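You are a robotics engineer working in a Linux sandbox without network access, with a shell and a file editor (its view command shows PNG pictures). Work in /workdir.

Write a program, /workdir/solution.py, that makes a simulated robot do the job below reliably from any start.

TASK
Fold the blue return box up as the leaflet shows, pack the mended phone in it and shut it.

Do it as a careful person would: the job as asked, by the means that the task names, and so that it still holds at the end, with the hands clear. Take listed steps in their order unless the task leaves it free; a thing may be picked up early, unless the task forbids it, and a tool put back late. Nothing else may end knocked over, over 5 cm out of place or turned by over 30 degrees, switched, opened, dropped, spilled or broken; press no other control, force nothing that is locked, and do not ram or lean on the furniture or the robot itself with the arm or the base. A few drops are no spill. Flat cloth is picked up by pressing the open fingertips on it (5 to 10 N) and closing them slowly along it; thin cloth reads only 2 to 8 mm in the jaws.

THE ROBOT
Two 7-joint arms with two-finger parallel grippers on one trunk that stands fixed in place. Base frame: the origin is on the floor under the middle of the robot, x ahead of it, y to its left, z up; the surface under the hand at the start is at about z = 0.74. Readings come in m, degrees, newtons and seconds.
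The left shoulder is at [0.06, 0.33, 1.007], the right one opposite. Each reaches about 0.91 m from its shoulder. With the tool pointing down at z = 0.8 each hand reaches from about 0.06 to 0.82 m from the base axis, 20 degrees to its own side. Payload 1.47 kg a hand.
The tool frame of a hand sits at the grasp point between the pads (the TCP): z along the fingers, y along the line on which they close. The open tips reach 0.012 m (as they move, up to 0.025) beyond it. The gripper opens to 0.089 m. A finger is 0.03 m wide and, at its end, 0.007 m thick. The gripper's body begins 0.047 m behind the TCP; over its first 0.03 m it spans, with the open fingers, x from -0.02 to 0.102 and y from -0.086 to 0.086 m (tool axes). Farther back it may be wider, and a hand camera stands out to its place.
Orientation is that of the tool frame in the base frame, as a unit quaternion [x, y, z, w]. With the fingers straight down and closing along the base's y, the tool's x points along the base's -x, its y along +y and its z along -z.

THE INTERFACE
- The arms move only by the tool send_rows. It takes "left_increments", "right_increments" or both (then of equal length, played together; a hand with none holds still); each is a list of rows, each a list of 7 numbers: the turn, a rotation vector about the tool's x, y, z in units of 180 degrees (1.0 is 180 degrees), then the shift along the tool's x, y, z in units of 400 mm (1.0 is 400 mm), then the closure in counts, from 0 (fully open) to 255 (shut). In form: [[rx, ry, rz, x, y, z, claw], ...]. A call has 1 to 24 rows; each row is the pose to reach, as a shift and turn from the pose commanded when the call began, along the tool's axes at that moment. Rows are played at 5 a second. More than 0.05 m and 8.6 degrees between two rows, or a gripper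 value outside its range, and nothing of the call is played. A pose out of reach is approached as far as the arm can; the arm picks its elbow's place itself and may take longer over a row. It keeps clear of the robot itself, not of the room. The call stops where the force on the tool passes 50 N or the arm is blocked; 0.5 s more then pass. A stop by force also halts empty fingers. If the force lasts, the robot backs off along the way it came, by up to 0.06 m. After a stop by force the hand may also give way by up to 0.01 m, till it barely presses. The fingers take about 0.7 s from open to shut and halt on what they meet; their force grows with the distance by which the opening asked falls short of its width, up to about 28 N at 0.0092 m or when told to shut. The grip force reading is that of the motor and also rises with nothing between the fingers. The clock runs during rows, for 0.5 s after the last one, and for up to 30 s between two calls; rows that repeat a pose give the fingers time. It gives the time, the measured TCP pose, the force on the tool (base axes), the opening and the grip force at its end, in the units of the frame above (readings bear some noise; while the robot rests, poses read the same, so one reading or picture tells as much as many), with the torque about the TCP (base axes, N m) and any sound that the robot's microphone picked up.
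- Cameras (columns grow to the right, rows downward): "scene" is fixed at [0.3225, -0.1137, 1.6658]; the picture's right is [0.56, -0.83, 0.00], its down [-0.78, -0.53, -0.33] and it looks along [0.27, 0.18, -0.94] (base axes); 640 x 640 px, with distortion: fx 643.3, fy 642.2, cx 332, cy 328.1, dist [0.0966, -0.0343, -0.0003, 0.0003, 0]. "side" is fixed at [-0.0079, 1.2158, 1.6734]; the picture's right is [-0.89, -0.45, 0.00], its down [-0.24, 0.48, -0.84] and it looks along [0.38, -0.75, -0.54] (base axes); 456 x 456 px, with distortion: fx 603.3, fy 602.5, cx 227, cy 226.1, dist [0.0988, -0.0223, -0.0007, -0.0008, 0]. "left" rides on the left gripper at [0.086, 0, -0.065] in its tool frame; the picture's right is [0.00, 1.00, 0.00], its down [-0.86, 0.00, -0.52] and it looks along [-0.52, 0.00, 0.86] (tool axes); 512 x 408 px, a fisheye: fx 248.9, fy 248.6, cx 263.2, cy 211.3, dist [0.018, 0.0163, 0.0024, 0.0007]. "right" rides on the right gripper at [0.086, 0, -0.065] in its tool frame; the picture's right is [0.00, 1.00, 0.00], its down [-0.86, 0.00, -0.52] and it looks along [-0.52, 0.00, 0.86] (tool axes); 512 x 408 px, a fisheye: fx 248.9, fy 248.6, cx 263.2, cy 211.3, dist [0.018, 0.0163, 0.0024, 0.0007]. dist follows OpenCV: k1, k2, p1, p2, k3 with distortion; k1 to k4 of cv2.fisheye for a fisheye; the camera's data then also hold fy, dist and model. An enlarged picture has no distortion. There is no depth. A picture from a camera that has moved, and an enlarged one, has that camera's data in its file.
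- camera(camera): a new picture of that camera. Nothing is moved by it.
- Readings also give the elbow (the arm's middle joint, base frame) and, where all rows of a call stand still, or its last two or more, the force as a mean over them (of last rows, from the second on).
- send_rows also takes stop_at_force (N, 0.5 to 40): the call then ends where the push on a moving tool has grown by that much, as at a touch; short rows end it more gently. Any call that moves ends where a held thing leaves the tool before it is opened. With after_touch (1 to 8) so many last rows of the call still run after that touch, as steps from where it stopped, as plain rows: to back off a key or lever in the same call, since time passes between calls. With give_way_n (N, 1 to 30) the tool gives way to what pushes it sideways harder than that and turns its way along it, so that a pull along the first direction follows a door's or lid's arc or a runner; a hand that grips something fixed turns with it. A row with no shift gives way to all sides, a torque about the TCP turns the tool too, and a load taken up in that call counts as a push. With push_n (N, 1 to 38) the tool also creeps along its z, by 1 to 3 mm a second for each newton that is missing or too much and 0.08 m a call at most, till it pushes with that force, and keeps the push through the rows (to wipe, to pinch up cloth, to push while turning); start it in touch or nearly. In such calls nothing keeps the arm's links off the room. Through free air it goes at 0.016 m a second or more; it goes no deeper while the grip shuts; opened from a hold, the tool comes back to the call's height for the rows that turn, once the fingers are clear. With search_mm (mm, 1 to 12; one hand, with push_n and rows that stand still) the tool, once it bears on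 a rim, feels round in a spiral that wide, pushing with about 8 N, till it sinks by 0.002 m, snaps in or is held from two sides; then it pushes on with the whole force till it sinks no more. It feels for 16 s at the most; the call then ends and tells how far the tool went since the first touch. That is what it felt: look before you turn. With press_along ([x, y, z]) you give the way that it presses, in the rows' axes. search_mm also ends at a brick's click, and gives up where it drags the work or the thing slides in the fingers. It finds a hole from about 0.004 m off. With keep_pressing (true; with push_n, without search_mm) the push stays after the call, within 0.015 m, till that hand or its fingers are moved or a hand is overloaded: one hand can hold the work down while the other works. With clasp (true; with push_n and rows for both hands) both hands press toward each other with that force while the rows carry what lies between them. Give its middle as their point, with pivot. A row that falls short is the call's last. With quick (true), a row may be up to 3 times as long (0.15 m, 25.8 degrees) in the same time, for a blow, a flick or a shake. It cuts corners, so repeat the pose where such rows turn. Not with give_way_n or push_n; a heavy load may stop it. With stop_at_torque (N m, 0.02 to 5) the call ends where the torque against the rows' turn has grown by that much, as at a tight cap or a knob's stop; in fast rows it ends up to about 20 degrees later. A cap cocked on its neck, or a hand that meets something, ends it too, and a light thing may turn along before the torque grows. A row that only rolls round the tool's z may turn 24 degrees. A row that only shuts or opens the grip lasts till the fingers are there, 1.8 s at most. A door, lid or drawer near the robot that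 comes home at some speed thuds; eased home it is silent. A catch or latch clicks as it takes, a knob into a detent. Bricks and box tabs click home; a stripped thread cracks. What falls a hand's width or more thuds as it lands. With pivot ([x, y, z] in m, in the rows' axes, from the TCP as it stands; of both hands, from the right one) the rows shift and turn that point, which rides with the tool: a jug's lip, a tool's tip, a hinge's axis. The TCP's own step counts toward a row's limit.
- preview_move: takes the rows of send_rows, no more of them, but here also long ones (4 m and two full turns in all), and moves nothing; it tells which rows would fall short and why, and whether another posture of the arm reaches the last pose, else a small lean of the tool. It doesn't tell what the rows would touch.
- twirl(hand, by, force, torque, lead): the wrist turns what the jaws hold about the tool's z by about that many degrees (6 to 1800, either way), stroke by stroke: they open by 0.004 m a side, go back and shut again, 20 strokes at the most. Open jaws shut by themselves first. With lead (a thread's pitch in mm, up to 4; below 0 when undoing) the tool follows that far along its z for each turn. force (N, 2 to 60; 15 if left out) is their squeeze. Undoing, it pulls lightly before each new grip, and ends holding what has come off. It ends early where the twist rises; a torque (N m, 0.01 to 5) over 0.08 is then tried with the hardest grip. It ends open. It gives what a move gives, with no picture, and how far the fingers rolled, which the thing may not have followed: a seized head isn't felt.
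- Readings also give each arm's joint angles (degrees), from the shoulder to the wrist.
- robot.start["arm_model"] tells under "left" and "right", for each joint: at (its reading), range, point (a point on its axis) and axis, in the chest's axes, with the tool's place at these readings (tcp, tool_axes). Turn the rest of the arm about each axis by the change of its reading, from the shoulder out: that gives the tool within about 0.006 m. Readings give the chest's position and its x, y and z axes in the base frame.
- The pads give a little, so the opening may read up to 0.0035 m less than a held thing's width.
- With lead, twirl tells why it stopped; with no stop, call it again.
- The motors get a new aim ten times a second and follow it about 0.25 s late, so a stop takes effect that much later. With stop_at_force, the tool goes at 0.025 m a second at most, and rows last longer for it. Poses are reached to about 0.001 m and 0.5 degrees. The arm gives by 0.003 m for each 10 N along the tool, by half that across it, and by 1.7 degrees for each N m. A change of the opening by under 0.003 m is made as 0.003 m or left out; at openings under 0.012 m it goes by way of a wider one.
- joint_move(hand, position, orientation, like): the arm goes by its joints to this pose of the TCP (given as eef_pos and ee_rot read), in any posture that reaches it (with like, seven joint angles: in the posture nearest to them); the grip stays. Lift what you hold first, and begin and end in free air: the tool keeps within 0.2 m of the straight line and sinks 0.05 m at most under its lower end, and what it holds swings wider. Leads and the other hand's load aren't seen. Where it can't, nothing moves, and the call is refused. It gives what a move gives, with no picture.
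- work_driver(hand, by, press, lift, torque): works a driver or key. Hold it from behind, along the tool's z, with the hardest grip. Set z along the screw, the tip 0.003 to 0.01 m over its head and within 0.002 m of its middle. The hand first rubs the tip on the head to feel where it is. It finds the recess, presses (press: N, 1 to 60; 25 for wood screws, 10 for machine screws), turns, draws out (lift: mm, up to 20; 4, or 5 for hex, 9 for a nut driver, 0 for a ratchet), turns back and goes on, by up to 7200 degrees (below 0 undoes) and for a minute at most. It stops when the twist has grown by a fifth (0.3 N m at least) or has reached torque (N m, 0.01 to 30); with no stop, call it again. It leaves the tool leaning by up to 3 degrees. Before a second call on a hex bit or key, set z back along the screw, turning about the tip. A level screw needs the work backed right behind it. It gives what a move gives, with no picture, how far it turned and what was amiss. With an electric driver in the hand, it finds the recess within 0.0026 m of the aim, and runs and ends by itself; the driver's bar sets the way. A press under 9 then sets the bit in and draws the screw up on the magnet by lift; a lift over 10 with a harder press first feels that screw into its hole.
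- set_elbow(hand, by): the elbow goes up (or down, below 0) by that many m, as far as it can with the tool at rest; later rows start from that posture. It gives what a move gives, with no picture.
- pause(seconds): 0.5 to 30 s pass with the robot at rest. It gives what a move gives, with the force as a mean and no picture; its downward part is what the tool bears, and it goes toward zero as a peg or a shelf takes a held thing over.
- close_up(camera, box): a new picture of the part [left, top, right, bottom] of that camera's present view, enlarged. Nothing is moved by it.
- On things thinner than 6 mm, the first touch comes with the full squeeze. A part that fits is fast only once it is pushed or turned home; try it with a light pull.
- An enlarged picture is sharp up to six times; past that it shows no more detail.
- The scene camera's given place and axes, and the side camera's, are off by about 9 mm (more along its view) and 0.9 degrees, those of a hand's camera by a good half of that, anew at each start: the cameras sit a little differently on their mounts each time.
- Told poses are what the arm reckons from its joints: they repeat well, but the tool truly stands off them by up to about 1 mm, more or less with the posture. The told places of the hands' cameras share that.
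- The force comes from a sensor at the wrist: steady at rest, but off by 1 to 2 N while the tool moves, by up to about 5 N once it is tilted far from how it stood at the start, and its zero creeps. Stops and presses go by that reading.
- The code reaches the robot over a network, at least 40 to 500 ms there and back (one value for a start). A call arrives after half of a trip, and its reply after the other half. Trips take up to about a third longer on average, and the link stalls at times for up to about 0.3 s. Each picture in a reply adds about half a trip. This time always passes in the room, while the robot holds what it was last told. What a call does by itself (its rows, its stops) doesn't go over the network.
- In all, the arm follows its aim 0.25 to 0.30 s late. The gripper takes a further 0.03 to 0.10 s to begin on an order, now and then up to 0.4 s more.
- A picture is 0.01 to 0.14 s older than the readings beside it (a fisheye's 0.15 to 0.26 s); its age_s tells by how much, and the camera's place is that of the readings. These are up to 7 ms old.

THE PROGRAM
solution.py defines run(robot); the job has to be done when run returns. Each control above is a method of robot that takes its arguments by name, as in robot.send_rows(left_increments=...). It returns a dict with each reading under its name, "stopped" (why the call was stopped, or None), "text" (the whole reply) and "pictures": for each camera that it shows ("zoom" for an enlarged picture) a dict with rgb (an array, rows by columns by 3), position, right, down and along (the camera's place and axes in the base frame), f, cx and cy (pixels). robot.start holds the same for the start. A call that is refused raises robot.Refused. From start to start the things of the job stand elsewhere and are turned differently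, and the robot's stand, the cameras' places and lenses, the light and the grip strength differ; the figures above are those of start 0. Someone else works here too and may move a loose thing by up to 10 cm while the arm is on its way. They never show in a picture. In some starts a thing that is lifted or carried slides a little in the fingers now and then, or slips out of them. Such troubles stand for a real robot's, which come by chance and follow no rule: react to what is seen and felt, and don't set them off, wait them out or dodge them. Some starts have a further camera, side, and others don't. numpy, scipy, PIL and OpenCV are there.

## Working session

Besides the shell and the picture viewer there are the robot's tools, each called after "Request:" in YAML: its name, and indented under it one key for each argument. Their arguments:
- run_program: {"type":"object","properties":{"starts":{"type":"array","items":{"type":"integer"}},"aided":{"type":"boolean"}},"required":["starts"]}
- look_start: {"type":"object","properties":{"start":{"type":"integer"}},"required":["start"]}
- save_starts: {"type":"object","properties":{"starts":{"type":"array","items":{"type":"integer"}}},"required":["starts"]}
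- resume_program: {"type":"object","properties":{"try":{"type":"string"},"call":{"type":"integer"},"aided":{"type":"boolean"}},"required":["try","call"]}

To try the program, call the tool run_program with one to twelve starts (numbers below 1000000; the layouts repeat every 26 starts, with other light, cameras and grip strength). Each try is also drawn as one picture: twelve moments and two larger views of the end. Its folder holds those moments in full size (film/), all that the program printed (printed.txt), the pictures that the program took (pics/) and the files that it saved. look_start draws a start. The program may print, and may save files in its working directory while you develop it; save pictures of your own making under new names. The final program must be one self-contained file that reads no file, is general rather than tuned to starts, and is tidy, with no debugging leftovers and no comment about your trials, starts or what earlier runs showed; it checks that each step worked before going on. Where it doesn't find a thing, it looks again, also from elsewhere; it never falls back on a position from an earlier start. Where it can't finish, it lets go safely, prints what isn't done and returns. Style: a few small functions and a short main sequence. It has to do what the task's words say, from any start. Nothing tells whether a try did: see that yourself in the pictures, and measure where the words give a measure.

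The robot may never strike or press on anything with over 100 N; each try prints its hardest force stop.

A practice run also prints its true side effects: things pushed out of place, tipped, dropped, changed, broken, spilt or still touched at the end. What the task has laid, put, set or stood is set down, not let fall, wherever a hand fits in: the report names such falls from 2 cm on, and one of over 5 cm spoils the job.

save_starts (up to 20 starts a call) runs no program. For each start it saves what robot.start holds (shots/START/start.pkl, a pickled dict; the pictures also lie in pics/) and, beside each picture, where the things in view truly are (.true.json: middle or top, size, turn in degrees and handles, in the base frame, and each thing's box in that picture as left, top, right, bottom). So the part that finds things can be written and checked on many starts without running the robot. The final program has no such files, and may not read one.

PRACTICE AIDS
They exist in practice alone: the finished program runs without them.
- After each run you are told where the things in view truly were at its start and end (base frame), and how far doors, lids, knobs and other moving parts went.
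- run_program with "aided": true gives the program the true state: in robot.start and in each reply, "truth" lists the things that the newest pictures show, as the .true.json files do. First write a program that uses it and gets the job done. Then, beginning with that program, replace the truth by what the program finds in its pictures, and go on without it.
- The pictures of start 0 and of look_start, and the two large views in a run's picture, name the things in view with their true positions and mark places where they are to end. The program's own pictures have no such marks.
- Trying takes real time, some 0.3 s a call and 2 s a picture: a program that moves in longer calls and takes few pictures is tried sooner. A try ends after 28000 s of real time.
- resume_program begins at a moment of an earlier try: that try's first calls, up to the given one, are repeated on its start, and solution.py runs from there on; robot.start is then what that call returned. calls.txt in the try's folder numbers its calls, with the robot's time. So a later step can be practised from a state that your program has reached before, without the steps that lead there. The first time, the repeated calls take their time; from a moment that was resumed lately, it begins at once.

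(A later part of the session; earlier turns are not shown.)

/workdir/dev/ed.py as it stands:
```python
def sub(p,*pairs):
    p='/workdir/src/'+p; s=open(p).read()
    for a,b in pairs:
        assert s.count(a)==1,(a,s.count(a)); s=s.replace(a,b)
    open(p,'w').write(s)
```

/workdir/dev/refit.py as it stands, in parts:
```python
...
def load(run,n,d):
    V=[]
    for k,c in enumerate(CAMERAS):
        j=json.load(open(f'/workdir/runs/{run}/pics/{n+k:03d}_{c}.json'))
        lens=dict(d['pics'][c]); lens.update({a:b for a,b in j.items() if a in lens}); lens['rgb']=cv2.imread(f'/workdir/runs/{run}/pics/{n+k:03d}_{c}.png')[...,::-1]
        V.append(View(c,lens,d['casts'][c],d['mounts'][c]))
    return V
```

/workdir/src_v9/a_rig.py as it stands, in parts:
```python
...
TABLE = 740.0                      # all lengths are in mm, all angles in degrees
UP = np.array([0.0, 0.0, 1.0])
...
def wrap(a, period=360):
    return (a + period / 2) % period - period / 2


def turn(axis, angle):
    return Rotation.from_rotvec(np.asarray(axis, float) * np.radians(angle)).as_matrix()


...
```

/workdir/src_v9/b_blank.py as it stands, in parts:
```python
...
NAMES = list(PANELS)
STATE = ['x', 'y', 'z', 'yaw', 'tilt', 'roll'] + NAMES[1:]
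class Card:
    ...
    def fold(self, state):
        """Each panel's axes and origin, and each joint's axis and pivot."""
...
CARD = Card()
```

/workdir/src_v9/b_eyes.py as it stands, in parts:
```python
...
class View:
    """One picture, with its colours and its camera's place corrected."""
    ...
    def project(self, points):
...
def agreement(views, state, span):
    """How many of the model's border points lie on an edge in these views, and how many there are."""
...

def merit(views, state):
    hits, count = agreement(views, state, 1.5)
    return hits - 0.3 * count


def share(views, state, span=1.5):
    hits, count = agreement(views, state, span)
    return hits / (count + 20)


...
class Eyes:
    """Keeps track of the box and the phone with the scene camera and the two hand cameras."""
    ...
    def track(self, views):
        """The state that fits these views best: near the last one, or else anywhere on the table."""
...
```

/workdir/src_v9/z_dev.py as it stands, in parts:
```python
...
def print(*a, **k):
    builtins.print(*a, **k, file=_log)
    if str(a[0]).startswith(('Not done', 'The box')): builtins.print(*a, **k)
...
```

```bash
cd /workdir && cat dev/faults.py dev/x1.py dev/fl.sh mk.sh dev/final.py src/z_dev.py; ls runs | tail -20
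```

```text
# fault injection: (function, index of the move within it, fraction of it played), each once per hand
_move, _seen, _fired = Rig.move, {}, set()
def _faulty(self, ways, **options):
    fr = next(f for f in inspect.stack(0)[1:] if f.function not in ('go', 'move', '_faulty', '<genexpr>', '<listcomp>'))
    if _seen.get(fr.function, (None,))[0] is not fr.frame: _seen[fr.function] = [fr.frame, 0]
    _seen[fr.function][1] += 1
    names = [f.function for f in inspect.stack(0)]
    for key in FAULTS:
        fn, idx, frac, within = key[:4]
        if fr.function == fn and _seen[fn][1] == idx and key not in _fired and within in names and (len(key) < 5 or key[4] in ways):
            _fired.add(key)
            runs = {h: self.steps(h, w, options.get('step', 35), options.get('swing', 8), options.get('gape', 25)) for h, w in ways.items()}
            _move(self, {h: r[:max(1, int(len(r) * frac))] for h, r in runs.items()}, **options)
            log(self, f'FAULT {key}', None, K)
            for h in ways: self.settle(h)
            raise Trouble('injected')
    return _move(self, ways, **options)
Rig.move = _faulty
FAULTS = [('slip_under', 3, 0.7, 'raise_front'), ('crease', 3, 1, 'raise_front'), ('raise_back', 2, 0.6, 'raise_back'), ('crease', 2, 0.85, 'raise_back'),
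          ('fold_ear', 2, 0.55, 'fold_side', 'right'), ('stand_wall', 2, 0.6, 'fold_side', 'right'), ('stand_wall', 2, 1, 'fold_side', 'left'),
          ('swivel', 1, 0.6, 'turn_by_side'), ('lift_lid', 3, 0.6, 'shut_box'), ('tuck_flap', 3, 0.85, 'shut_box')]
#!/bin/sh
for f in /workdir/runs/$1_*/log.txt; do echo "## $f"; awk '/FAULT/{print; p=1; next} /LOOK/&&p{print; p=0} /TROUBLE/&&!/injected/{print} /STOP/&&!/held thing/{print} /== .*\([2-9]\)/{print}' $f | sed 's/[lr][fb]e=\(8[0-9]\|9[01]\|-[0-9]*\) //g; s/[lr]\(ow\|wt\|iw\)=\(8[4-9]\|9[0-6]\) //g' | cut -c1-150; done
#!/bin/sh
cd /workdir; cat src/[a-y]_*.py src/z_dev.py "$@" > solution.py; python3 -m py_compile solution.py
import re, glob, os
HEAD = '''"""Fold the return box from its flat blank, pack the phone in it and shut it.

A jointed model of the blank is fitted to the pictures before and after every step. Card springs back,
so each fold is bent well past square and held for a while.
"""
'''
TITLES = dict(b_blank='The blank', b_eyes='Seeing', c_place='Moving the blank and the phone', d_fold='The front and back walls',
              e_sides='The side walls', f_pack='The lid and the phone', y_main='The job')
out = HEAD
for f in sorted(glob.glob('/workdir/src/[a-y]_*.py')):
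    s = re.sub(r'^ *log\(rig, .*\n', '', open(f).read(), flags=re.M).strip('\n') + '\n'
    t = TITLES.get(os.path.basename(f)[:-3])
    out += (f'\n\n# {t}\n\n' if t else '') + s
open('/workdir/solution.py', 'w').write(out)


# ---- dev helpers
np.set_printoptions(suppress=True, precision=1, linewidth=160)
TRUTH = {}; K = None
import builtins, pickle, inspect
_log = open('log.txt', 'w', buffering=1)
def print(*a, **k):
    builtins.print(*a, **k, file=_log)
    if str(a[0]).startswith(('Not done', 'The box')): builtins.print(*a, **k)
_trace = open('trace.txt', 'w', buffering=1)
SHORT = STATE[:6] + [''.join(w[0] for w in n.split()) for n in NAMES[1:]]
_note = Rig.note
def _noted(self, reply):
    for t in reply.get('truth', []) or []:
        TRUTH[t['name'].replace('blue return box ', '')] = t
    if reply.get('stopped') and 'as much as was asked' not in reply['stopped']:
        print('  STOP', reply['stopped'][:130 if 'left the tool' not in reply['stopped'] else 58], *([reply['left_ft_force'], reply['right_ft_force']] if 'limit' in reply['stopped'] else []))
    _trace.write(' '.join(f'{x:.0f}' for x in [reply['time'], *[v for h in SIDE for v in (*(1000 * np.array(reply[h + '_eef_pos'])), *(1000 * np.array(reply[h + '_elbow'])), *reply[h + '_joint angles'])]]) + '\n')
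    if reply.get('heard'): print('  HEARD', repr(reply['heard']))
    return _note(self, reply)
Rig.note = _noted
def truth_state(T):
    t = T['blue return box']; s = np.r_[1000 * np.array(t['centre'][:2]), TABLE, t['yaw'], t['tilt'], 0, [T[n]['now'] if n in T else 0 for n in NAMES[1:]]]
    if t['tilt'] > 1 and 'back wall' in T: s[:2] = (np.array(T['back wall']['pivot']) * 1000 - turn(UP, t['yaw']) @ [0, 56.4, 0])[:2]
    return s
def brief(s): return f'[{s[0]:.0f},{s[1]:.0f},{wrap(s[3]):.0f}] ' + ' '.join(f'{n}={a:.0f}' for n, a in list(zip(SHORT, s))[4:] if abs(a) > 3)
def errs(s):
    if not TRUTH: return ''
    t = truth_state(TRUTH); e = s - t
    return f'| err ({e[0]:.1f},{e[1]:.1f},{wrap(e[3]):.1f}) ' + ' '.join(f'{n}={a:.0f}/{b:.0f}' for n, a, b in list(zip(SHORT, s, t))[4:] if abs(a - b) > 5)
def log(rig, tag, lane=None, keys=None, pad=0):
    s = f"{rig.read['time']:.0f}s {tag}"
    if lane:
        f = rig.force(lane.hand); a, z = lane.where(rig, pad)
        s += f" s={a:.1f} z={z:.1f} w={rig.width(lane.hand):.0f} F=({f @ lane.out:.1f},{f @ lane.ahead:.1f},{f[2]:.1f})"
    print(s, brief(truth_state(TRUTH)) if TRUTH and not tag.startswith('==') else '')
_look, _box, _phone, _calibrate, _count = Eyes.look, Eyes.box, Eyes.phone, Eyes.calibrate, [0]
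def _looked(self, cameras=CAMERAS):
    self.views = views = _look(self, cameras)
    pics = {v.camera: dict(v.lens, rgb=cv2.imencode('.png', v.lens['rgb'])[1]) for v in views}
    pickle.dump(dict(tag='<'.join(f.function for f in inspect.stack(0)[1:5] if f.function[0] != '_'), pics=pics, truth=dict(TRUTH), time=self.rig.read['time'],
                     state=self.state.copy(), changes=list(self.changes), mounts=dict(self.mounts), casts=self.casts, lay=self.lay), open(f'look{_count[0]:03d}.pkl', 'wb')); _count[0] += 1
    return views
def _boxed(self):
    n = _count[0]; b = _box(self)
    if _count[0] > n: print(f'{self.rig.read["time"]:.0f}s LOOK{n} {share(self.views, b.state):.2f}', brief(b.state), errs(b.state))
    return b
def _phoned(self):
    p = _phone(self); t = TRUTH.get('mended phone')
    print(f'{self.rig.read["time"]:.0f}s PHONE{_count[0] - 1}', p[0][:2], f'{wrap(p[1], 180):.0f}', *(['| err', p[0][:2] - 1000 * np.array(t['centre'][:2]), f'{wrap(p[1] - t["yaw"] - 90, 180):.0f}'] if t else []))
    return p
def _calibrated(self):
    _calibrate(self); print(f'{self.rig.read["time"]:.0f}s == CALIB{_count[0]}', brief(self.state), errs(self.state), 'lay', self.lay[:2])
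Eyes.look, Eyes.box, Eyes.phone, Eyes.calibrate = _looked, _boxed, _phoned, _calibrated


def resumed(robot, look, first, last=99, aims=None, then=None):
    """Go on from a moment of an earlier try; look is a pickled look from before that moment."""
    d = pickle.load(open(look, 'rb')); rig = Rig(robot); robot.start.setdefault('pictures', {}).update({c: dict(p, rgb=cv2.imdecode(p['rgb'], 1)) for c, p in pickle.load(open(look, 'rb'))['pics'].items()}); eyes = Eyes(rig)
    eyes.state, eyes.changes, eyes.mounts, eyes.lay = d['state'], d['changes'], d['mounts'], d['lay']
    eyes.casts = d.get('casts', eyes.casts)
    for h, w in (aims or {}).items(): rig.aim[h] = (*rig.pose(h), w)
    try:
        if then: then(rig, eyes)
        for i, step in enumerate(plan(rig, eyes)):
            if first <= i <= last: see_to(rig, eyes, *step)
    except Trouble as t:
        withdraw(rig); print('Not done:', t)
120_start218
121_start218
121_start219
121_start220
121_start222
122_start3018
122_start3019
122_start3020
122_start3023
122_start3024
122_start3027
122_start3029
122_start3032
122_start3034
122_start3039
123_start3024
124_start223
124_start3024
125_start224
125_start225
```

```bash
cd /workdir && for s in 224 225; do echo "#### $s"; sed -n '/== turning the box (/,$p' runs/125_start$s/log.txt | cut -c1-200 | head -70; done
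```

```text
#### 224
406s == turning the box (1) 
416s astride s=82.2 z=18.1 w=50 F=(1.3,-1.4,-3.0) [502,63,90] fw=90 bw=76 l=-22 lfe=-27 rfe=-27
420s clamped s=81.7 z=18.2 w=3 F=(1.9,-4.0,5.4) [505,64,90] fw=90 bw=90 l=-21 lfe=-27 rfe=-27
423s LOOK36 0.67 [507,65,90] fw=90 bw=90 l=-21 lfe=-26 rfe=-26 | err (2.1,0.8,-0.4) 
429s FAULT ('fold_ear', 2, 0.55, 'fold_side', 'right') [505,63,89] fw=90 bw=90 l=-21 lfe=40 rfe=-27
429s TROUBLE injected [505,63,89] fw=90 bw=90 l=-21 lfe=40 rfe=-27
442s LOOK37 0.56 [499,68,83] fw=89 bw=79 l=-21 lfe=12 rfe=-28 | err (2.1,0.2,0.5) 
451s astride s=82.9 z=17.9 w=50 F=(0.7,-1.5,-2.8) [497,68,83] fw=90 bw=78 l=-21 lfe=12 rfe=-27
461s clamped s=82.5 z=16.9 w=3 F=(1.4,-3.4,3.1) [499,70,83] fw=90 bw=90 l=-21 lfe=12 rfe=-27
463s LOOK38 0.65 [501,71,84] fw=89 bw=90 l=-21 lfe=11 rfe=-27 | err (1.7,0.6,0.5) 
471s ear s=69.4 z=17.4 w=0 F=(0.4,-0.3,0.5) [501,71,84] fw=88 bw=90 l=-21 lfe=142 rfe=-27
480s off s=160.5 z=64.5 w=0 F=(-0.4,-0.0,0.0) [501,70,84] fw=87 bw=90 l=-21 lfe=82 rfe=-27
486s ear s=69.4 z=16.9 w=0 F=(0.6,0.7,0.3) [501,71,84] fw=87 bw=90 l=-21 lfe=82 lbe=146 rfe=-27
495s off s=160.1 z=64.2 w=0 F=(-0.3,0.2,0.2) [501,70,84] fw=87 bw=90 l=-21 lfe=82 lbe=85 rfe=-27
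496s LOOK39 0.67 [502,70,84] fw=86 bw=91 l=-22 lfe=88 lbe=81 rfe=-26 | err (0.9,0.1,-0.2) lfe=88/82
502s table -1.0 s=209.5 z=1.0 w=45 F=(0.2,-1.3,2.9) [501,70,84] fw=87 bw=90 l=-21 lfe=82 lbe=85 rfe=-27
503s edge 199.0 s=201.3 z=0.8 w=46 F=(2.6,0.3,4.5) [501,70,84] fw=87 bw=90 l=-21 lfe=82 lbe=85 rfe=-27
504s edge 196.5 s=198.8 z=0.7 w=46 F=(2.9,0.1,4.8) [501,70,84] fw=87 bw=90 l=-21 lfe=82 lbe=85 rfe=-27
506s edge 194.2 s=198.2 z=0.9 w=46 F=(5.3,0.7,3.7) [501,71,84] fw=87 bw=90 l=-21 lfe=82 lbe=85 rfe=-27
510s lifted s=132.3 z=71.1 w=45 F=(1.8,0.8,0.6) [502,73,84] fw=87 bw=90 l=-21 lfe=82 lbe=85 low=31 lwt=49 liw=20 rfe=-27
513s LOOK40 0.69 [503,72,84] fw=87 bw=91 l=-22 lfe=87 lbe=82 low=10 lwt=8 liw=18 rfe=-25 | err (2.0,0.7,-0.0) lfe=87/82 lwt=8/21 liw=18/7
518s FAULT ('stand_wall', 2, 0.6, 'fold_side', 'right') [502,71,84] fw=87 bw=90 l=-21 lfe=82 lbe=85 low=34 lwt=41 liw=15 rfe=-27
518s TROUBLE injected [502,71,84] fw=87 bw=90 l=-21 lfe=82 lbe=85 low=34 lwt=41 liw=15 rfe=-27
531s LOOK41 0.39 [520,112,76] fw=85 bw=81 l=-23 lfe=90 lbe=88 low=95 lwt=90 liw=90 rfe=-28 | err (0.6,0.9,-0.3) bw=81/75 lfe=90/82 low=95/14 lwt=90/22 liw=90/8
531s == locking a side wall (2) 
542s holds s=94.1 z=23.4 w=3 F=(1.8,-1.4,6.5) [521,111,76] fw=87 bw=75 l=-20 lfe=91 lbe=91 low=14 lwt=22 liw=8 rfe=-26
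546s LOOK42 0.40 [522,110,76] fw=87 bw=76 l=-19 lfe=90 lbe=89 low=95 lwt=90 liw=90 rfe=-28 | err (0.3,-1.7,-0.5) low=95/14 lwt=90/22 liw=90/8
555s ear s=70.4 z=18.0 w=0 F=(1.7,-1.4,-2.4) [521,112,76] fw=87 bw=75 l=-20 lfe=90 lbe=90 low=14 lwt=22 liw=8 rfe=148
564s off s=160.2 z=66.7 w=0 F=(0.6,-1.2,-2.4) [522,112,76] fw=87 bw=75 l=-20 lfe=90 lbe=90 low=14 lwt=22 liw=8 rfe=85
570s ear s=71.0 z=17.3 w=0 F=(1.3,-1.1,-2.3) [523,111,75] fw=87 bw=75 l=-20 lfe=90 lbe=90 low=14 lwt=22 liw=8 rfe=85 rbe=141
579s off s=160.5 z=66.0 w=0 F=(0.4,-1.2,-2.5) [523,112,76] fw=88 bw=75 l=-20 lfe=90 lbe=90 low=14 lwt=22 liw=8 rfe=85 rbe=81
580s LOOK43 0.60 [524,111,76] fw=88 bw=76 l=-21 lfe=90 lbe=88 low=95 lwt=90 liw=90 rfe=78 rbe=79 | err (1.0,-1.0,-0.4) low=95/14 lwt=90/22 liw=90/8 rfe=78/85
586s table -1.0 s=209.4 z=0.9 w=45 F=(-0.3,-0.3,2.9) [523,112,76] fw=88 bw=76 l=-20 lfe=90 lbe=90 low=14 lwt=22 liw=8 rfe=85 rbe=81
588s edge 199.0 s=201.0 z=0.8 w=46 F=(2.2,-0.4,2.9) [523,112,76] fw=88 bw=76 l=-20 lfe=90 lbe=90 low=14 lwt=22 liw=8 rfe=85 rbe=81
589s edge 196.4 s=199.1 z=0.8 w=46 F=(2.8,0.0,3.3) [523,112,76] fw=88 bw=76 l=-20 lfe=90 lbe=90 low=14 lwt=22 liw=8 rfe=85 rbe=81
590s edge 194.1 s=198.9 z=0.8 w=46 F=(4.4,-0.2,3.2) [523,112,76] fw=88 bw=76 l=-20 lfe=90 lbe=90 low=14 lwt=22 liw=8 rfe=85 rbe=81
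591s edge 193.0 s=197.6 z=0.7 w=46 F=(5.4,0.1,1.3) [522,111,76] fw=88 bw=76 l=-20 lfe=91 lbe=91 low=14 lwt=22 liw=8 rfe=85 rbe=81
596s lifted s=131.7 z=70.9 w=45 F=(2.2,-1.1,-1.0) [521,107,76] fw=88 bw=76 l=-20 lfe=93 lbe=93 low=14 lwt=22 liw=8 rfe=85 rbe=81 row=33 rwt=46 riw=19
599s LOOK44 0.58 [523,109,76] fw=88 bw=77 l=-21 lfe=90 lbe=89 low=94 lwt=90 liw=90 rfe=77 rbe=79 row=10 rwt=10 riw=17 | err (1.3,-1.4,-0.1) low=94/14 lwt=90/22 liw=90/8 rfe=77/85 rwt=10/20 riw=17/7
605s FAULT ('stand_wall', 2, 1, 'fold_side', 'left') [522,110,76] fw=88 bw=76 l=-20 lfe=91 lbe=91 low=14 lwt=22 liw=8 rfe=89 rbe=88 row=86 rwt=32 riw=12
605s TROUBLE injected [522,110,76] fw=88 bw=76 l=-20 lfe=91 lbe=91 low=14 lwt=22 liw=8 rfe=89 rbe=88 row=86 rwt=32 riw=12
616s LOOK45 0.46 [525,112,76] fw=89 bw=76 l=-20 lfe=90 lbe=88 low=96 lwt=90 liw=90 rfe=83 rbe=81 row=33 rwt=17 riw=24 | err (3.1,-0.2,0.3) lfe=90/83 low=96/14 lwt=90/22 liw=90/8 row=33/40 riw=24/8
627s holds s=93.9 z=23.7 w=3 F=(0.4,-0.5,4.9) [524,114,75] fw=88 bw=76 l=-20 lfe=90 lbe=89 low=14 lwt=22 liw=8 rfe=85 rbe=81 row=40 rwt=21 riw=8
630s LOOK46 0.50 [525,113,75] fw=87 bw=77 l=-22 lfe=90 lbe=89 low=95 lwt=90 liw=90 rfe=83 rbe=81 row=38 rwt=14 riw=17 | err (0.7,-1.3,0.3) low=95/14 lwt=90/22 liw=90/8 rwt=14/21 riw=17/8
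636s catch s=125.2 z=61.6 w=46 F=(0.7,-1.4,-2.4) [524,114,75] fw=88 bw=76 l=-20 lfe=90 lbe=89 low=14 lwt=22 liw=8 rfe=85 rbe=81 row=38 rwt=21 riw=8
637s catch s=111.9 z=57.2 w=46 F=(0.8,-1.1,-2.1) [524,114,75] fw=88 bw=76 l=-20 lfe=90 lbe=89 low=14 lwt=22 liw=8 rfe=85 rbe=81 row=38 rwt=21 riw=8
639s catch s=98.0 z=57.8 w=44 F=(0.9,-1.0,-1.6) [524,114,75] fw=88 bw=76 l=-20 lfe=90 lbe=89 low=14 lwt=22 liw=8 rfe=85 rbe=81 row=44 rwt=21 riw=8
640s catch s=85.7 z=55.7 w=44 F=(1.3,-0.5,-1.0) [524,114,76] fw=88 bw=76 l=-20 lfe=90 lbe=90 low=14 lwt=22 liw=8 rfe=86 rbe=81 row=56 rwt=21 riw=8
642s astride s=74.1 z=46.3 w=32 F=(2.3,-0.5,-0.4) [524,113,76] fw=88 bw=76 l=-20 lfe=90 lbe=90 low=14 lwt=22 liw=8 rfe=89 rbe=87 row=81 rwt=21 riw=8
644s half s=61.6 z=30.7 w=46 F=(3.9,-5.7,16.9) [524,113,76] fw=88 bw=76 l=-20 lfe=90 lbe=90 low=14 lwt=22 liw=8 rfe=88 rbe=86 row=80 rwt=22 riw=10
646s rolled s=77.3 z=25.7 w=39 F=(14.0,-6.4,29.9) [526,109,75] fw=88 bw=76 l=-20 lfe=91 lbe=91 low=14 lwt=22 liw=8 rfe=87 rbe=81 row=65 rwt=30 riw=15
649s closing s=101.0 z=31.0 w=16 F=(8.3,-8.2,37.2) [526,108,75] fw=88 bw=76 l=-20 lfe=91 lbe=91 low=14 lwt=22 liw=8 rfe=88 rbe=85 row=74 rwt=19
651s closed s=93.2 z=32.9 w=6 F=(0.5,-9.1,41.5) [526,109,75] fw=88 bw=76 l=-20 lfe=91 lbe=90 low=14 lwt=22 liw=8 rfe=90 rbe=90 row=90 rwt=8 riw=-11
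656s free s=94.8 z=69.4 w=36 F=(0.5,-0.5,-0.5) [522,111,77] fw=88 bw=76 l=-20 lfe=92 lbe=92 low=14 lwt=22 liw=8 rfe=88 rbe=83 row=70 rwt=21
658s pressed s=93.4 z=63.9 w=3 F=(2.7,-9.5,37.3) [524,111,76] fw=88 bw=76 l=-20 lfe=91 lbe=91 low=14 lwt=22 liw=8 rfe=90 rbe=91 row=90 rwt=18 riw=-18
662s pressed s=91.5 z=62.2 w=3 F=(4.0,-12.6,36.6) [522,110,77] fw=88 bw=76 l=-20 lfe=92 lbe=92 low=14 lwt=22 liw=8 rfe=91 rbe=92 row=91 rwt=20 riw=-20
665s pressed s=94.9 z=61.8 w=3 F=(1.4,-11.6,36.1) [522,112,76] fw=88 bw=76 l=-20 lfe=91 lbe=91 low=14 lwt=22 liw=8 rfe=90 rbe=89 row=89 rwt=16 riw=-15
679s LOOK47 0.48 [523,112,78] fw=89 bw=76 l=-20 lfe=90 lbe=88 low=96 lwt=90 liw=90 rfe=91 rbe=85 row=44 rwt=14 riw=20 | err (3.2,-0.5,0.0) lfe=90/83 low=96/14 lwt=90/22 liw=90/8 rfe=91/86 row=44/51 rw
690s holds s=93.6 z=24.1 w=3 F=(0.6,-1.0,4.9) [522,115,77] fw=89 bw=76 l=-20 lfe=89 lbe=89 low=14 lwt=22 liw=8 rfe=85 rbe=81 row=51 rwt=21
693s LOOK48 0.47 [522,113,77] fw=88 bw=77 l=-21 lfe=90 lbe=89 low=95 lwt=90 liw=90 rfe=91 rbe=81 row=50 rwt=11 riw=10 | err (0.2,-1.8,-0.6) low=95/14 lwt=90/22 liw=90/8 rfe=91/85 rwt=11/21 riw=10/-1
699s catch s=124.5 z=62.4 w=46 F=(1.2,-1.4,-2.4) [522,115,78] fw=89 bw=76 l=-20 lfe=89 lbe=89 low=14 lwt=22 liw=8 rfe=87 rbe=82 row=65 rwt=25
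701s catch s=113.3 z=58.1 w=46 F=(1.6,-1.4,-2.0) [522,115,78] fw=89 bw=76 l=-20 lfe=90 lbe=89 low=14 lwt=22 liw=8 rfe=88 rbe=86 row=77 rwt=24
702s catch s=99.3 z=58.3 w=43 F=(2.3,-0.8,-1.5) [521,115,78] fw=89 bw=76 l=-20 lfe=90 lbe=89 low=14 lwt=22 liw=8 rfe=90 rbe=92 row=90 rwt=25
704s catch s=87.0 z=57.4 w=42 F=(2.3,0.0,2.1) [522,113,78] fw=89 bw=76 l=-20 lfe=90 lbe=90 low=14 lwt=22 liw=8 rfe=90 rbe=93 row=91 rwt=37
705s astride s=74.7 z=48.5 w=33 F=(2.8,-0.2,2.0) [522,113,78] fw=89 bw=76 l=-20 lfe=90 lbe=90 low=14 lwt=22 liw=8 rfe=90 rbe=96 row=91 rwt=53 riw=11
708s half s=58.1 z=25.8 w=48 F=(1.4,-0.2,4.5) [521,113,78] fw=89 bw=76 l=-20 lfe=91 lbe=90 low=14 lwt=22 liw=8 rfe=90 rbe=99 row=90 rwt=63 riw=16
710s rolled s=67.4 z=14.8 w=40 F=(1.7,-2.1,9.2) [521,113,78] fw=89 bw=76 l=-20 lfe=90 lbe=90 low=14 lwt=22 liw=8 rfe=90 rbe=100 row=90 rwt=67 riw=23
726s closing s=95.7 z=13.9 w=30 F=(1.1,0.5,3.9) [521,113,78] fw=89 bw=76 l=-20 lfe=90 lbe=90 low=14 lwt=22 liw=8 rfe=89 rbe=91 row=86 rwt=64 riw=43
732s closed s=95.7 z=13.8 w=30 F=(0.9,0.9,3.8) [521,113,78] fw=89 bw=76 l=-20 lfe=90 lbe=90 low=14 lwt=22 liw=8 rfe=89 rbe=91 row=86 rwt=64 riw=43
756s free s=95.7 z=70.4 w=37 F=(0.6,0.1,0.1) [521,114,78] fw=89 bw=76 l=-20 lfe=91 lbe=91 low=14 lwt=22 liw=8 rfe=88 rbe=85 row=76 rwt=42 riw=25
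#### 225
417s == turning the box (1) 
427s astride s=81.0 z=18.9 w=51 F=(-3.2,-0.5,1.0) [500,65,90] fw=90 bw=73 l=-22 lfe=-26 rfe=-26
435s clamped s=81.3 z=16.0 w=3 F=(-3.5,-0.1,3.6) [502,67,90] fw=90 bw=90 l=-22 lfe=-26 rfe=-26
438s LOOK37 0.68 [504,69,90] fw=90 bw=90 l=-23 lfe=-24 rfe=-25 | err (1.8,2.2,0.3) 
445s FAULT ('fold_ear', 2, 0.55, 'fold_side', 'right') [501,67,90] fw=90 bw=90 l=-22 lfe=43 rfe=-26
445s TROUBLE injected [501,67,90] fw=90 bw=90 l=-22 lfe=43 rfe=-26
458s LOOK38 0.56 [497,76,84] fw=91 bw=78 l=-22 lfe=87 rfe=-29 | err (1.6,0.1,0.0) lfe=87/16
467s astride s=81.6 z=18.3 w=51 F=(-2.9,-0.3,1.0) [495,76,84] fw=90 bw=76 l=-20 lfe=16 rfe=-26
472s clamped s=81.7 z=18.4 w=3 F=(-2.6,-2.9,9.8) [498,76,84] fw=90 bw=90 l=-21 lfe=16 rfe=-26
475s LOOK39 0.63 [500,79,84] fw=90 bw=90 l=-22 lfe=87 rfe=-26 | err (1.9,2.6,0.4) lfe=87/16
482s ear s=70.8 z=16.7 w=0 F=(0.6,0.5,-0.1) [499,76,85] fw=90 bw=90 l=-21 lfe=16 lbe=148 rfe=-26
491s off s=160.6 z=64.2 w=0 F=(-0.3,0.3,-0.2) [499,76,84] fw=90 bw=90 l=-21 lfe=16 lbe=86 rfe=-26
492s LOOK40 0.69 [500,78,84] fw=90 bw=91 l=-22 lfe=87 lbe=84 rfe=-26 | err (0.6,1.5,0.3) lfe=87/16
498s table -1.0 s=208.8 z=1.2 w=45 F=(0.7,-1.7,4.3) [499,76,84] fw=90 bw=90 l=-21 lfe=16 lbe=86 rfe=-26
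499s table -0.1 s=208.8 z=1.2 w=45 F=(1.0,-1.8,4.7) [499,76,84] fw=90 bw=90 l=-21 lfe=16 lbe=86 rfe=-26
500s table 0.9 s=208.9 z=1.3 w=45 F=(0.7,-1.0,2.5) [499,76,84] fw=90 bw=90 l=-21 lfe=16 lbe=86 rfe=-26
502s edge 199.0 s=200.1 z=1.0 w=46 F=(2.2,0.0,2.3) [499,76,84] fw=90 bw=90 l=-21 lfe=16 lbe=86 rfe=-26
504s edge 196.5 s=199.9 z=1.2 w=46 F=(5.0,0.1,1.8) [499,76,84] fw=90 bw=90 l=-21 lfe=16 lbe=86 rfe=-26
508s lifted s=133.8 z=70.9 w=45 F=(0.1,-0.1,-0.1) [500,78,85] fw=90 bw=90 l=-21 lfe=16 lbe=86 lwt=12 liw=22 rfe=-26
511s LOOK41 0.67 [501,79,84] fw=78 bw=90 l=-22 lfe=87 lbe=84 lwt=8 liw=24 rfe=-24 | err (2.5,1.6,0.4) fw=78/90 lfe=87/16
516s FAULT ('stand_wall', 2, 0.6, 'fold_side', 'right') [500,78,85] fw=90 bw=92 l=-21 lfe=22 lbe=86 low=12 lwt=40 liw=50 rfe=-25
516s TROUBLE injected [500,78,85] fw=90 bw=92 l=-21 lfe=22 lbe=86 low=12 lwt=40 liw=50 rfe=-25
542s TROUBLE the box was lost from sight [521,106,78] fw=75 bw=77 l=-21 lfe=16 lbe=86 lwt=19 liw=24 rfe=-23
559s TROUBLE the box was lost from sight [521,106,78] fw=75 bw=77 l=-21 lfe=16 lbe=86 lwt=19 liw=24 rfe=-23
578s TROUBLE the box was lost from sight [521,106,78] fw=75 bw=77 l=-21 lfe=16 lbe=86 lwt=19 liw=24 rfe=-23
Not done: locking a side wall (the box was lost from sight) and all that comes after it
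```

```bash
cd /workdir && ls -t dev | head -30; nproc; free -g | head -2; ls runs | awk -F_ '{print $1}' | sort -u | tail -22 | while read r; do echo -n "$r:$(ls runs/${r}_*/look*.pkl 2>/dev/null | wc -l) "; done; df -h . | tail -1
```

```text
x1.py
fl.sh
faults.py
x2.py
v.png
c2p.py
ik4.py
r1.py
refit.py
peaks.py
rolls.py
tri.py
lint.py
final.py
w10.py
rep1.py
mock.py
rep2.py
ed.py
sum.py
sum.sh
rep0.py
pv.py
tags.py
pv5.py
pv4.py
pv3.py
pv2.py
mosaic.npy
o2.py
2
               total        used        free      shared  buff/cache   available
Mem:               3           0           3           0           0           3
104:1 105:1 106:1 107:1 108:0 109:0 110:0 111:0 112:0 113:18 114:426 115:0 116:0 117:0 118:0 119:149 120:0 121:220 122:0 123:0 124:130 125:106 /dev/vda        252G  8.9G   73G  11% /
```

```bash
cd /workdir && grep -l "follow\|track" dev/*.py | xargs ls -lt | head; cat dev/ed.py; cat dev/lint.py; cat dev/mock.py | head -40
```

```text
-rw-r--r-- 1 agent agent 661 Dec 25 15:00 dev/r1.py
def sub(p,*pairs):
    p='/workdir/src/'+p; s=open(p).read()
    for a,b in pairs:
        assert s.count(a)==1,(a,s.count(a)); s=s.replace(a,b)
    open(p,'w').write(s)
import ast, builtins
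t = ast.parse(open('/workdir/solution.py').read())
loads = {n.id for n in ast.walk(t) if isinstance(n, ast.Name) and isinstance(n.ctx, ast.Load)} | {n.attr for n in ast.walk(t) if isinstance(n, ast.Attribute) and isinstance(n.ctx, ast.Load)}
for f in ast.walk(t):
    if isinstance(f, (ast.FunctionDef, ast.ClassDef)) and f.name not in loads and f.name not in ('run', '__init__'): print('unused def', f.name)
    if isinstance(f, ast.FunctionDef):
        l = {n.id for n in ast.walk(f) if isinstance(n, ast.Name) and isinstance(n.ctx, ast.Load)}
        s = {n.id for n in ast.walk(f) if isinstance(n, ast.Name) and isinstance(n.ctx, ast.Store)} | {a.arg for a in f.args.args}
        if s - l - {'_', 'self'}: print(f.name, 'unused', s - l - {'_', 'self'})
for n in t.body:
    if isinstance(n, ast.Assign) and n.targets[0].id not in loads: print('unused const', n.targets[0].id)
"""Kinematic stand-in for the robot: catches slips in the code and rows that are too long."""
import pickle, json, glob, os, sys, tempfile, runpy, numpy as np
from scipy.spatial.transform import Rotation
class Robot:
    class Refused(Exception): pass
    def __init__(self, n=9):
        self.start = pickle.load(open(f'/workdir/shots/{n}/start.pkl', 'rb')); T = {}
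        for f in glob.glob(f'/workdir/shots/{n}/pics/*.true.json'):
            d = json.load(open(f))
            for t in (d if isinstance(d, list) else d.get('things', d)): T[t['name']] = t
        self.start['truth'] = list(T.values()); self.s = dict(self.start); self.n = 0
    def reply(self, dt):
        self.s = dict(self.s, time=self.s['time'] + dt, stopped=None, pictures={}); self.n += 1; return self.s
    def send_rows(self, left_increments=None, right_increments=None, **o):
        self.s = dict(self.s)
        for h, rows in (('left', left_increments), ('right', right_increments)):
            if rows is None: continue
            assert 1 <= len(rows) <= 24; json.dumps(rows); json.dumps(o); a = np.array([[0] * 7] + rows, float)
            assert np.linalg.norm(np.diff(a[:, 3:6], axis=0), axis=1).max() * 400 <= 50
            r = Rotation.from_rotvec(a[:, :3] * np.pi); assert np.degrees((r[:-1].inv() * r[1:]).magnitude()).max() <= 8.6
            R = Rotation.from_quat(self.s[h + '_ee_rot'])
            self.s[h + '_eef_pos'] = (self.s[h + '_eef_pos'] + R.apply(a[-1, 3:6] * .4)).tolist(); self.s[h + '_ee_rot'] = (R * r[-1]).as_quat().tolist()
            w = .0888 * (1 - a[-1, 6] / 255); self.s[h + '_gripper_width'] = .05 if abs(w - .03) < 1e-4 else w; n = len(rows)
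        return self.reply(n / 5 + .5)
    def joint_move(self, hand, position, orientation, like=None):
        json.dumps([position, orientation, like]); self.s = dict(self.s, **{hand + '_eef_pos': position, hand + '_ee_rot': orientation}); return self.reply(3)
    def pause(self, seconds): return self.reply(seconds)
    def camera(self, camera): return dict(pictures={camera: self.start['pictures'][camera]}, stopped=None, text='')
Robot.skip = True
def fake(r, lay=560, phone=(500, 0, 30)):
    os.chdir(tempfile.mkdtemp()); g = {}; exec(compile(open('/workdir/solution.py').read(), 'solution.py', 'exec'), g)
    E = g['Eyes']; S = g['STATE']; P = [np.array([*phone[:2], 740.]), phone[2]]; n = [0]
    def calibrate(self):
        self.find_blank = lambda v: np.r_[lay, 45, 740, np.zeros(19)]; self.look = lambda c=0: [g['View']('scene', r.start['pictures']['scene'], np.ones(3), np.zeros(6))]
        g['share'] = lambda *a: 1; g['fit'] = lambda v, s, *a: s
        real(self)
    def box(self):
        for c in self.changes:
            for k, v in c.items(): self.state[S.index(k)] = v
            if 'left outer wall' in c and c['left outer wall'] > 50 or 'right outer wall' in c and c['right outer wall'] > 50: self.rig.clicks += 2
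```

```bash
cd /workdir && cat dev/refit.py | head -40; cat dev/r1.py; python3 - <<'E'
import pickle,glob,collections
c=collections.Counter()
for f in sorted(glob.glob('runs/1[12]*_start*/look*.pkl')):
    d=pickle.load(open(f,'rb'))
    if d['tag'].startswith('box') and d['truth']: c[f.split('/')[1]]+=1
print(dict(c))
E
```

```text
import sys,json,pickle,glob,numpy as np,cv2
src=''.join(open(f).read() for f in sorted(glob.glob('/workdir/src/[a-b]_*.py'))); exec(src)
np.set_printoptions(suppress=True,precision=1,linewidth=160)
SHORT = STATE[:6] + [''.join(w[0] for w in n.split()) for n in NAMES[1:]]
def brief(s): return f'[{s[0]:.0f},{s[1]:.0f},{wrap(s[3]):.0f}] ' + ' '.join(f'{n}={a:.0f}' for n, a in list(zip(SHORT, s))[4:] if abs(a) > 3)
def load(run,n,d):
    V=[]
    for k,c in enumerate(CAMERAS):
        j=json.load(open(f'/workdir/runs/{run}/pics/{n+k:03d}_{c}.json'))
        lens=dict(d['pics'][c]); lens.update({a:b for a,b in j.items() if a in lens}); lens['rgb']=cv2.imread(f'/workdir/runs/{run}/pics/{n+k:03d}_{c}.png')[...,::-1]
        V.append(View(c,lens,d['casts'][c],d['mounts'][c]))
    return V
exec(open('/workdir/dev/refit.py').read())
d=pickle.load(open('/workdir/runs/099_start1019/look033.pkl','rb'))
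s=d['state'].copy(); s[:2]=444,66
ears={'left front ear':83},{'left back ear':83}
for n,ch in ((259,[]),(271,[{'back wall':90}]),(284,list(ears)),(297,[{'left outer wall':10,'left wall top':9,'left inner wall':20}]),(322,[{'left outer wall':90,'left wall top':90,'left inner wall':90},{'left front ear':90,'left back ear':90}]),(333,[{'back wall':90}])):
    V=load('098_start1019',n,d); f=follow(V,s,ch)
    for name in ['x','y','yaw',*(a for c in ch for a in c)]: s[STATE.index(name)]=f[STATE.index(name)]
    print(n,f'{share(V,f):.2f}',brief(f))
{'114_start208': 33, '114_start209': 33, '114_start210': 41, '114_start211': 33, '114_start213': 33, '114_start215': 33, '114_start221': 33, '114_start230': 31, '119_start216': 35, '119_start217': 33, '119_start218': 28, '121_start218': 37, '121_start219': 33, '121_start220': 37, '121_start222': 37, '124_start223': 48, '124_start3024': 44, '125_start224': 40, '125_start225': 33}
```

```bash
cd /workdir && cp -r src src_v9b && cat > dev/offl.py <<'E'
"""offl.py SRC OUT [pattern]: track every pickled look with truth again"""
import sys, glob, pickle, time, os, numpy as np, cv2
os.environ['OMP_NUM_THREADS'] = '1'; cv2.setNumThreads(1)
exec(''.join(open(f).read() for f in sorted(glob.glob(f'/workdir/{sys.argv[1]}/[a-b]_*.py'))))
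def truth_state(T):
    t = T['blue return box']; s = np.r_[1000 * np.array(t['centre'][:2]), TABLE, t['yaw'], t['tilt'], 0, [T[n]['now'] if n in T else 0 for n in NAMES[1:]]]
    if t['tilt'] > 1 and 'back wall' in T: s[:2] = (np.array(T['back wall']['pivot']) * 1000 - turn(UP, t['yaw']) @ [0, 56.4, 0])[:2]
    return s
def load(f):
    d = pickle.load(open(f, 'rb'))
    return d, [View(c, dict(p, rgb=cv2.imdecode(p['rgb'], 1)), d['casts'][c], d['mounts'][c]) for c, p in d['pics'].items()]
def one(f):
    d = pickle.load(open(f, 'rb'))
    if not (d['tag'].startswith('box') and d['truth'] and len(d['pics']) == 3): return None
    d, views = load(f); e = Eyes.__new__(Eyes); e.state, e.changes = d['state'], d['changes']; t = time.process_time()
    s = e.track(views)
    return f, s, truth_state(d['truth']), share(views, s), d['changes'], time.process_time() - t
if __name__ == '__main__':
    from multiprocessing import Pool
    files = sorted(f for p in (sys.argv[3:] or ['11[49]_*', '12[145]_*']) for f in glob.glob(f'/workdir/runs/{p}/look*.pkl'))
    out = [r for r in Pool(2).map(one, files, 4) if r]
    pickle.dump(out, open(f'/workdir/dev/{sys.argv[2]}.pkl', 'wb')); print(len(out), 'mean time', np.mean([r[-1] for r in out]), 'max', max(r[-1] for r in out))
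E
cat > dev/offc.py <<'E'
import sys, glob, pickle, numpy as np
exec(''.join(open(f).read() for f in sorted(glob.glob('/workdir/src/[a-b]_*.py'))))
SHORT = STATE[:6] + [''.join(w[0] for w in n.split()) for n in NAMES[1:]]
def bad(r, lim=14):
    f, s, t, sh, ch, _ = r; e = s - t; e[3] = wrap(e[3]); o = []
    if np.hypot(*e[:2]) > 6 or abs(e[3]) > 3: o.append(f'pos({e[0]:.0f},{e[1]:.0f},{e[3]:.0f})')
    o += [f'{SHORT[k]}={s[k]:.0f}/{t[k]:.0f}' for k in range(6, len(s)) if abs(e[k]) > lim and any(STATE[k] in c for c in ch) and 'top' not in STATE[k] and 'inner' not in STATE[k]]
    return ' '.join(o)
R = [{r[0]: r for r in pickle.load(open(f'/workdir/dev/{n}.pkl', 'rb'))} for n in sys.argv[1:]]
for f in R[-1]:
    b = [bad(r[f]) for r in R]
    if any(b): print(f.split('/')[-2][:3], f.split('start')[1].replace('/look', ':')[:-4], ' || '.join(f'{r[f][3]:.2f} {x}' for r, x in zip(R, b)))
for r in R: print(sum(bool(bad(r[f])) for f in R[-1]), 'bad of', len(R[-1]))
E
export OMP_NUM_THREADS=1 OPENBLAS_NUM_THREADS=1; time python3 dev/offl.py src_v9b o_old && python3 dev/offc.py o_old
```

```text
672 mean time 0.4286283652872025 max 3.2149849019999976
114 208:038 0.61 pos(6,-2,-1)
114 208:051 0.71 l=106/91
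114 209:051 0.67 l=111/91
114 210:062 0.69 l=108/90
114 211:051 0.72 l=108/90
114 215:051 0.65 l=114/91
114 230:050 0.74 l=108/90
119 216:053 0.73 l=111/91
119 217:036 0.50 pos(7,-1,-0) row=38/90
119 217:037 0.57 row=69/90
119 217:038 0.62 pos(6,-3,-0)
119 217:039 0.61 pos(6,-2,-1)
119 217:041 0.57 pos(6,-3,0)
121 218:044 0.61 pos(7,1,0)
121 218:045 0.56 pos(8,1,0)
121 219:051 0.72 l=111/91
125 224:041 0.39 low=95/14
125 225:038 0.56 lfe=87/16
125 225:042 0.30 lfe=89/16
125 225:046 0.10 pos(-11,-34,5) lfe=90/16 low=29/1
125 225:050 0.10 pos(-11,-34,5) lfe=90/16 low=29/1
21 bad of 672
real	2m46.045s
user	5m6.086s
sys	0m2.610s
```

```bash
cd /workdir && python3 - <<'E'
exec(open('dev/ed.py').read())
sub('b_eyes.py',
('''def merit(views, state):
    hits, count = agreement(views, state, 1.5)
    return hits - 0.3 * count
''','''def stray_blue(view, state):
    """The area of the blue that this view shows outside the model."""
    axes, origins, _, _ = CARD.fold(state)
    pixels = view.project(np.einsum('nij,nj->ni', axes[CARD.owner, :, :2], CARD.border) + origins[CARD.owner])
    stray = np.uint8(view.blue > 0.15)
    for k in range(len(NAMES)):
        outline = [np.int32(pixels[CARD.owner == k])]
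        cv2.polylines(cv2.fillPoly(stray, outline, 0), outline, True, 0, 7)
    return stray.sum() * (np.linalg.norm(origins[0] - view.eye) / view.lens['f']) ** 2


def merit(views, state):
    hits, count = agreement(views, state, 1.5)
    return hits - 0.3 * count - sum(stray_blue(view, state) for view in views) / 50
'''))
E
export OMP_NUM_THREADS=1 OPENBLAS_NUM_THREADS=1; time python3 dev/offl.py src o_new && python3 dev/offc.py o_old o_new
```

```text
672 mean time 0.41546426366964273 max 3.136630034999996
114 208:038 0.61 pos(6,-2,-1) || 0.61 pos(6,-2,-1)
114 208:051 0.71 l=106/91 || 0.71 l=106/91
114 209:051 0.67 l=111/91 || 0.67 l=111/91
114 210:062 0.69 l=108/90 || 0.69 l=108/90
114 211:051 0.72 l=108/90 || 0.72 l=108/90
114 215:051 0.65 l=114/91 || 0.65 l=114/91
114 230:050 0.74 l=108/90 || 0.74 l=108/90
119 216:053 0.73 l=111/91 || 0.73 l=111/91
119 217:036 0.50 pos(7,-1,-0) row=38/90 || 0.50 pos(7,-1,-0) row=38/90
119 217:037 0.57 row=69/90 || 0.57 row=69/90
119 217:038 0.62 pos(6,-3,-0) || 0.62 pos(6,-3,-0)
119 217:039 0.61 pos(6,-2,-1) || 0.61 pos(6,-2,-1)
119 217:041 0.57 pos(6,-3,0) || 0.57 pos(6,-3,0)
121 218:044 0.61 pos(7,1,0) || 0.61 pos(7,1,0)
121 218:045 0.56 pos(8,1,0) || 0.56 pos(8,1,0)
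121 219:051 0.72 l=111/91 || 0.72 l=111/91
124 223:028 0.69  || 0.58 fw=19/50
124 3024:024 0.76  || 0.58 fw=25/52
125 224:041 0.39 low=95/14 || 0.38 
125 225:038 0.56 lfe=87/16 || 0.56 lfe=87/16
125 225:042 0.30 lfe=89/16 || 0.30 lfe=89/16
125 225:046 0.10 pos(-11,-34,5) lfe=90/16 low=29/1 || 0.10 pos(-11,-34,5) lfe=90/16 low=29/1
125 225:050 0.10 pos(-11,-34,5) lfe=90/16 low=29/1 || 0.09 pos(-8,-33,4) lfe=87/16 low=26/1
21 bad of 672
22 bad of 672
real	2m32.235s
user	4m56.007s
sys	0m1.520s
```

```bash
cd /workdir && cat > dev/sv.py <<'E'
import sys; args = sys.argv[1:]; sys.argv = ['', 'src', 'x']; __name__ = 'm'; exec(open('/workdir/dev/offl.py').read())
rows = []
for a in args:
    r, s, n = a.split(':'); f = f'/workdir/runs/{r}_start{s}/look{int(n):03d}.pkl'; d, views = load(f); _, st, t, *_ = one(f); row = []
    for v in views:
        axes, origins, _, _ = CARD.fold(st); px = v.project(np.einsum('nij,nj->ni', axes[CARD.owner, :, :2], CARD.border) + origins[CARD.owner])
        im = v.lens['rgb'][..., ::-1].copy(); stray = np.uint8(v.blue > 0.15)
        for k in range(len(NAMES)):
            o = [np.int32(px[CARD.owner == k])]; cv2.polylines(cv2.fillPoly(stray, o, 0), o, True, 0, 7); cv2.polylines(im, o, True, (0, 255, 255), 1)
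        im[stray > 0] = (255, 0, 255); print(a, v.camera, stray.sum(), round(stray_blue(v, st) / 50, 1))
        if v.camera == 'scene': c = np.int32(px.mean(0)).clip(160, 480); im = im[c[1] - 160:c[1] + 160, c[0] - 160:c[0] + 160]
        row.append(cv2.resize(im, (int(im.shape[1] * 330 / im.shape[0]), 330)))
    rows.append(np.hstack(row))
cv2.imwrite('/workdir/dev/v.png', np.vstack(rows))
E
python3 dev/sv.py 124:223:28 124:3024:24 125:225:38
```

```text
124:223:28 scene 5625 321.0
124:223:28 left 1189 53.4
124:223:28 right 478 26.6
124:3024:24 scene 5271 337.1
124:3024:24 left 988 42.8
124:3024:24 right 354 21.2
125:225:38 scene 5571 359.3
125:225:38 left 1065 42.8
125:225:38 right 302 18.5
```

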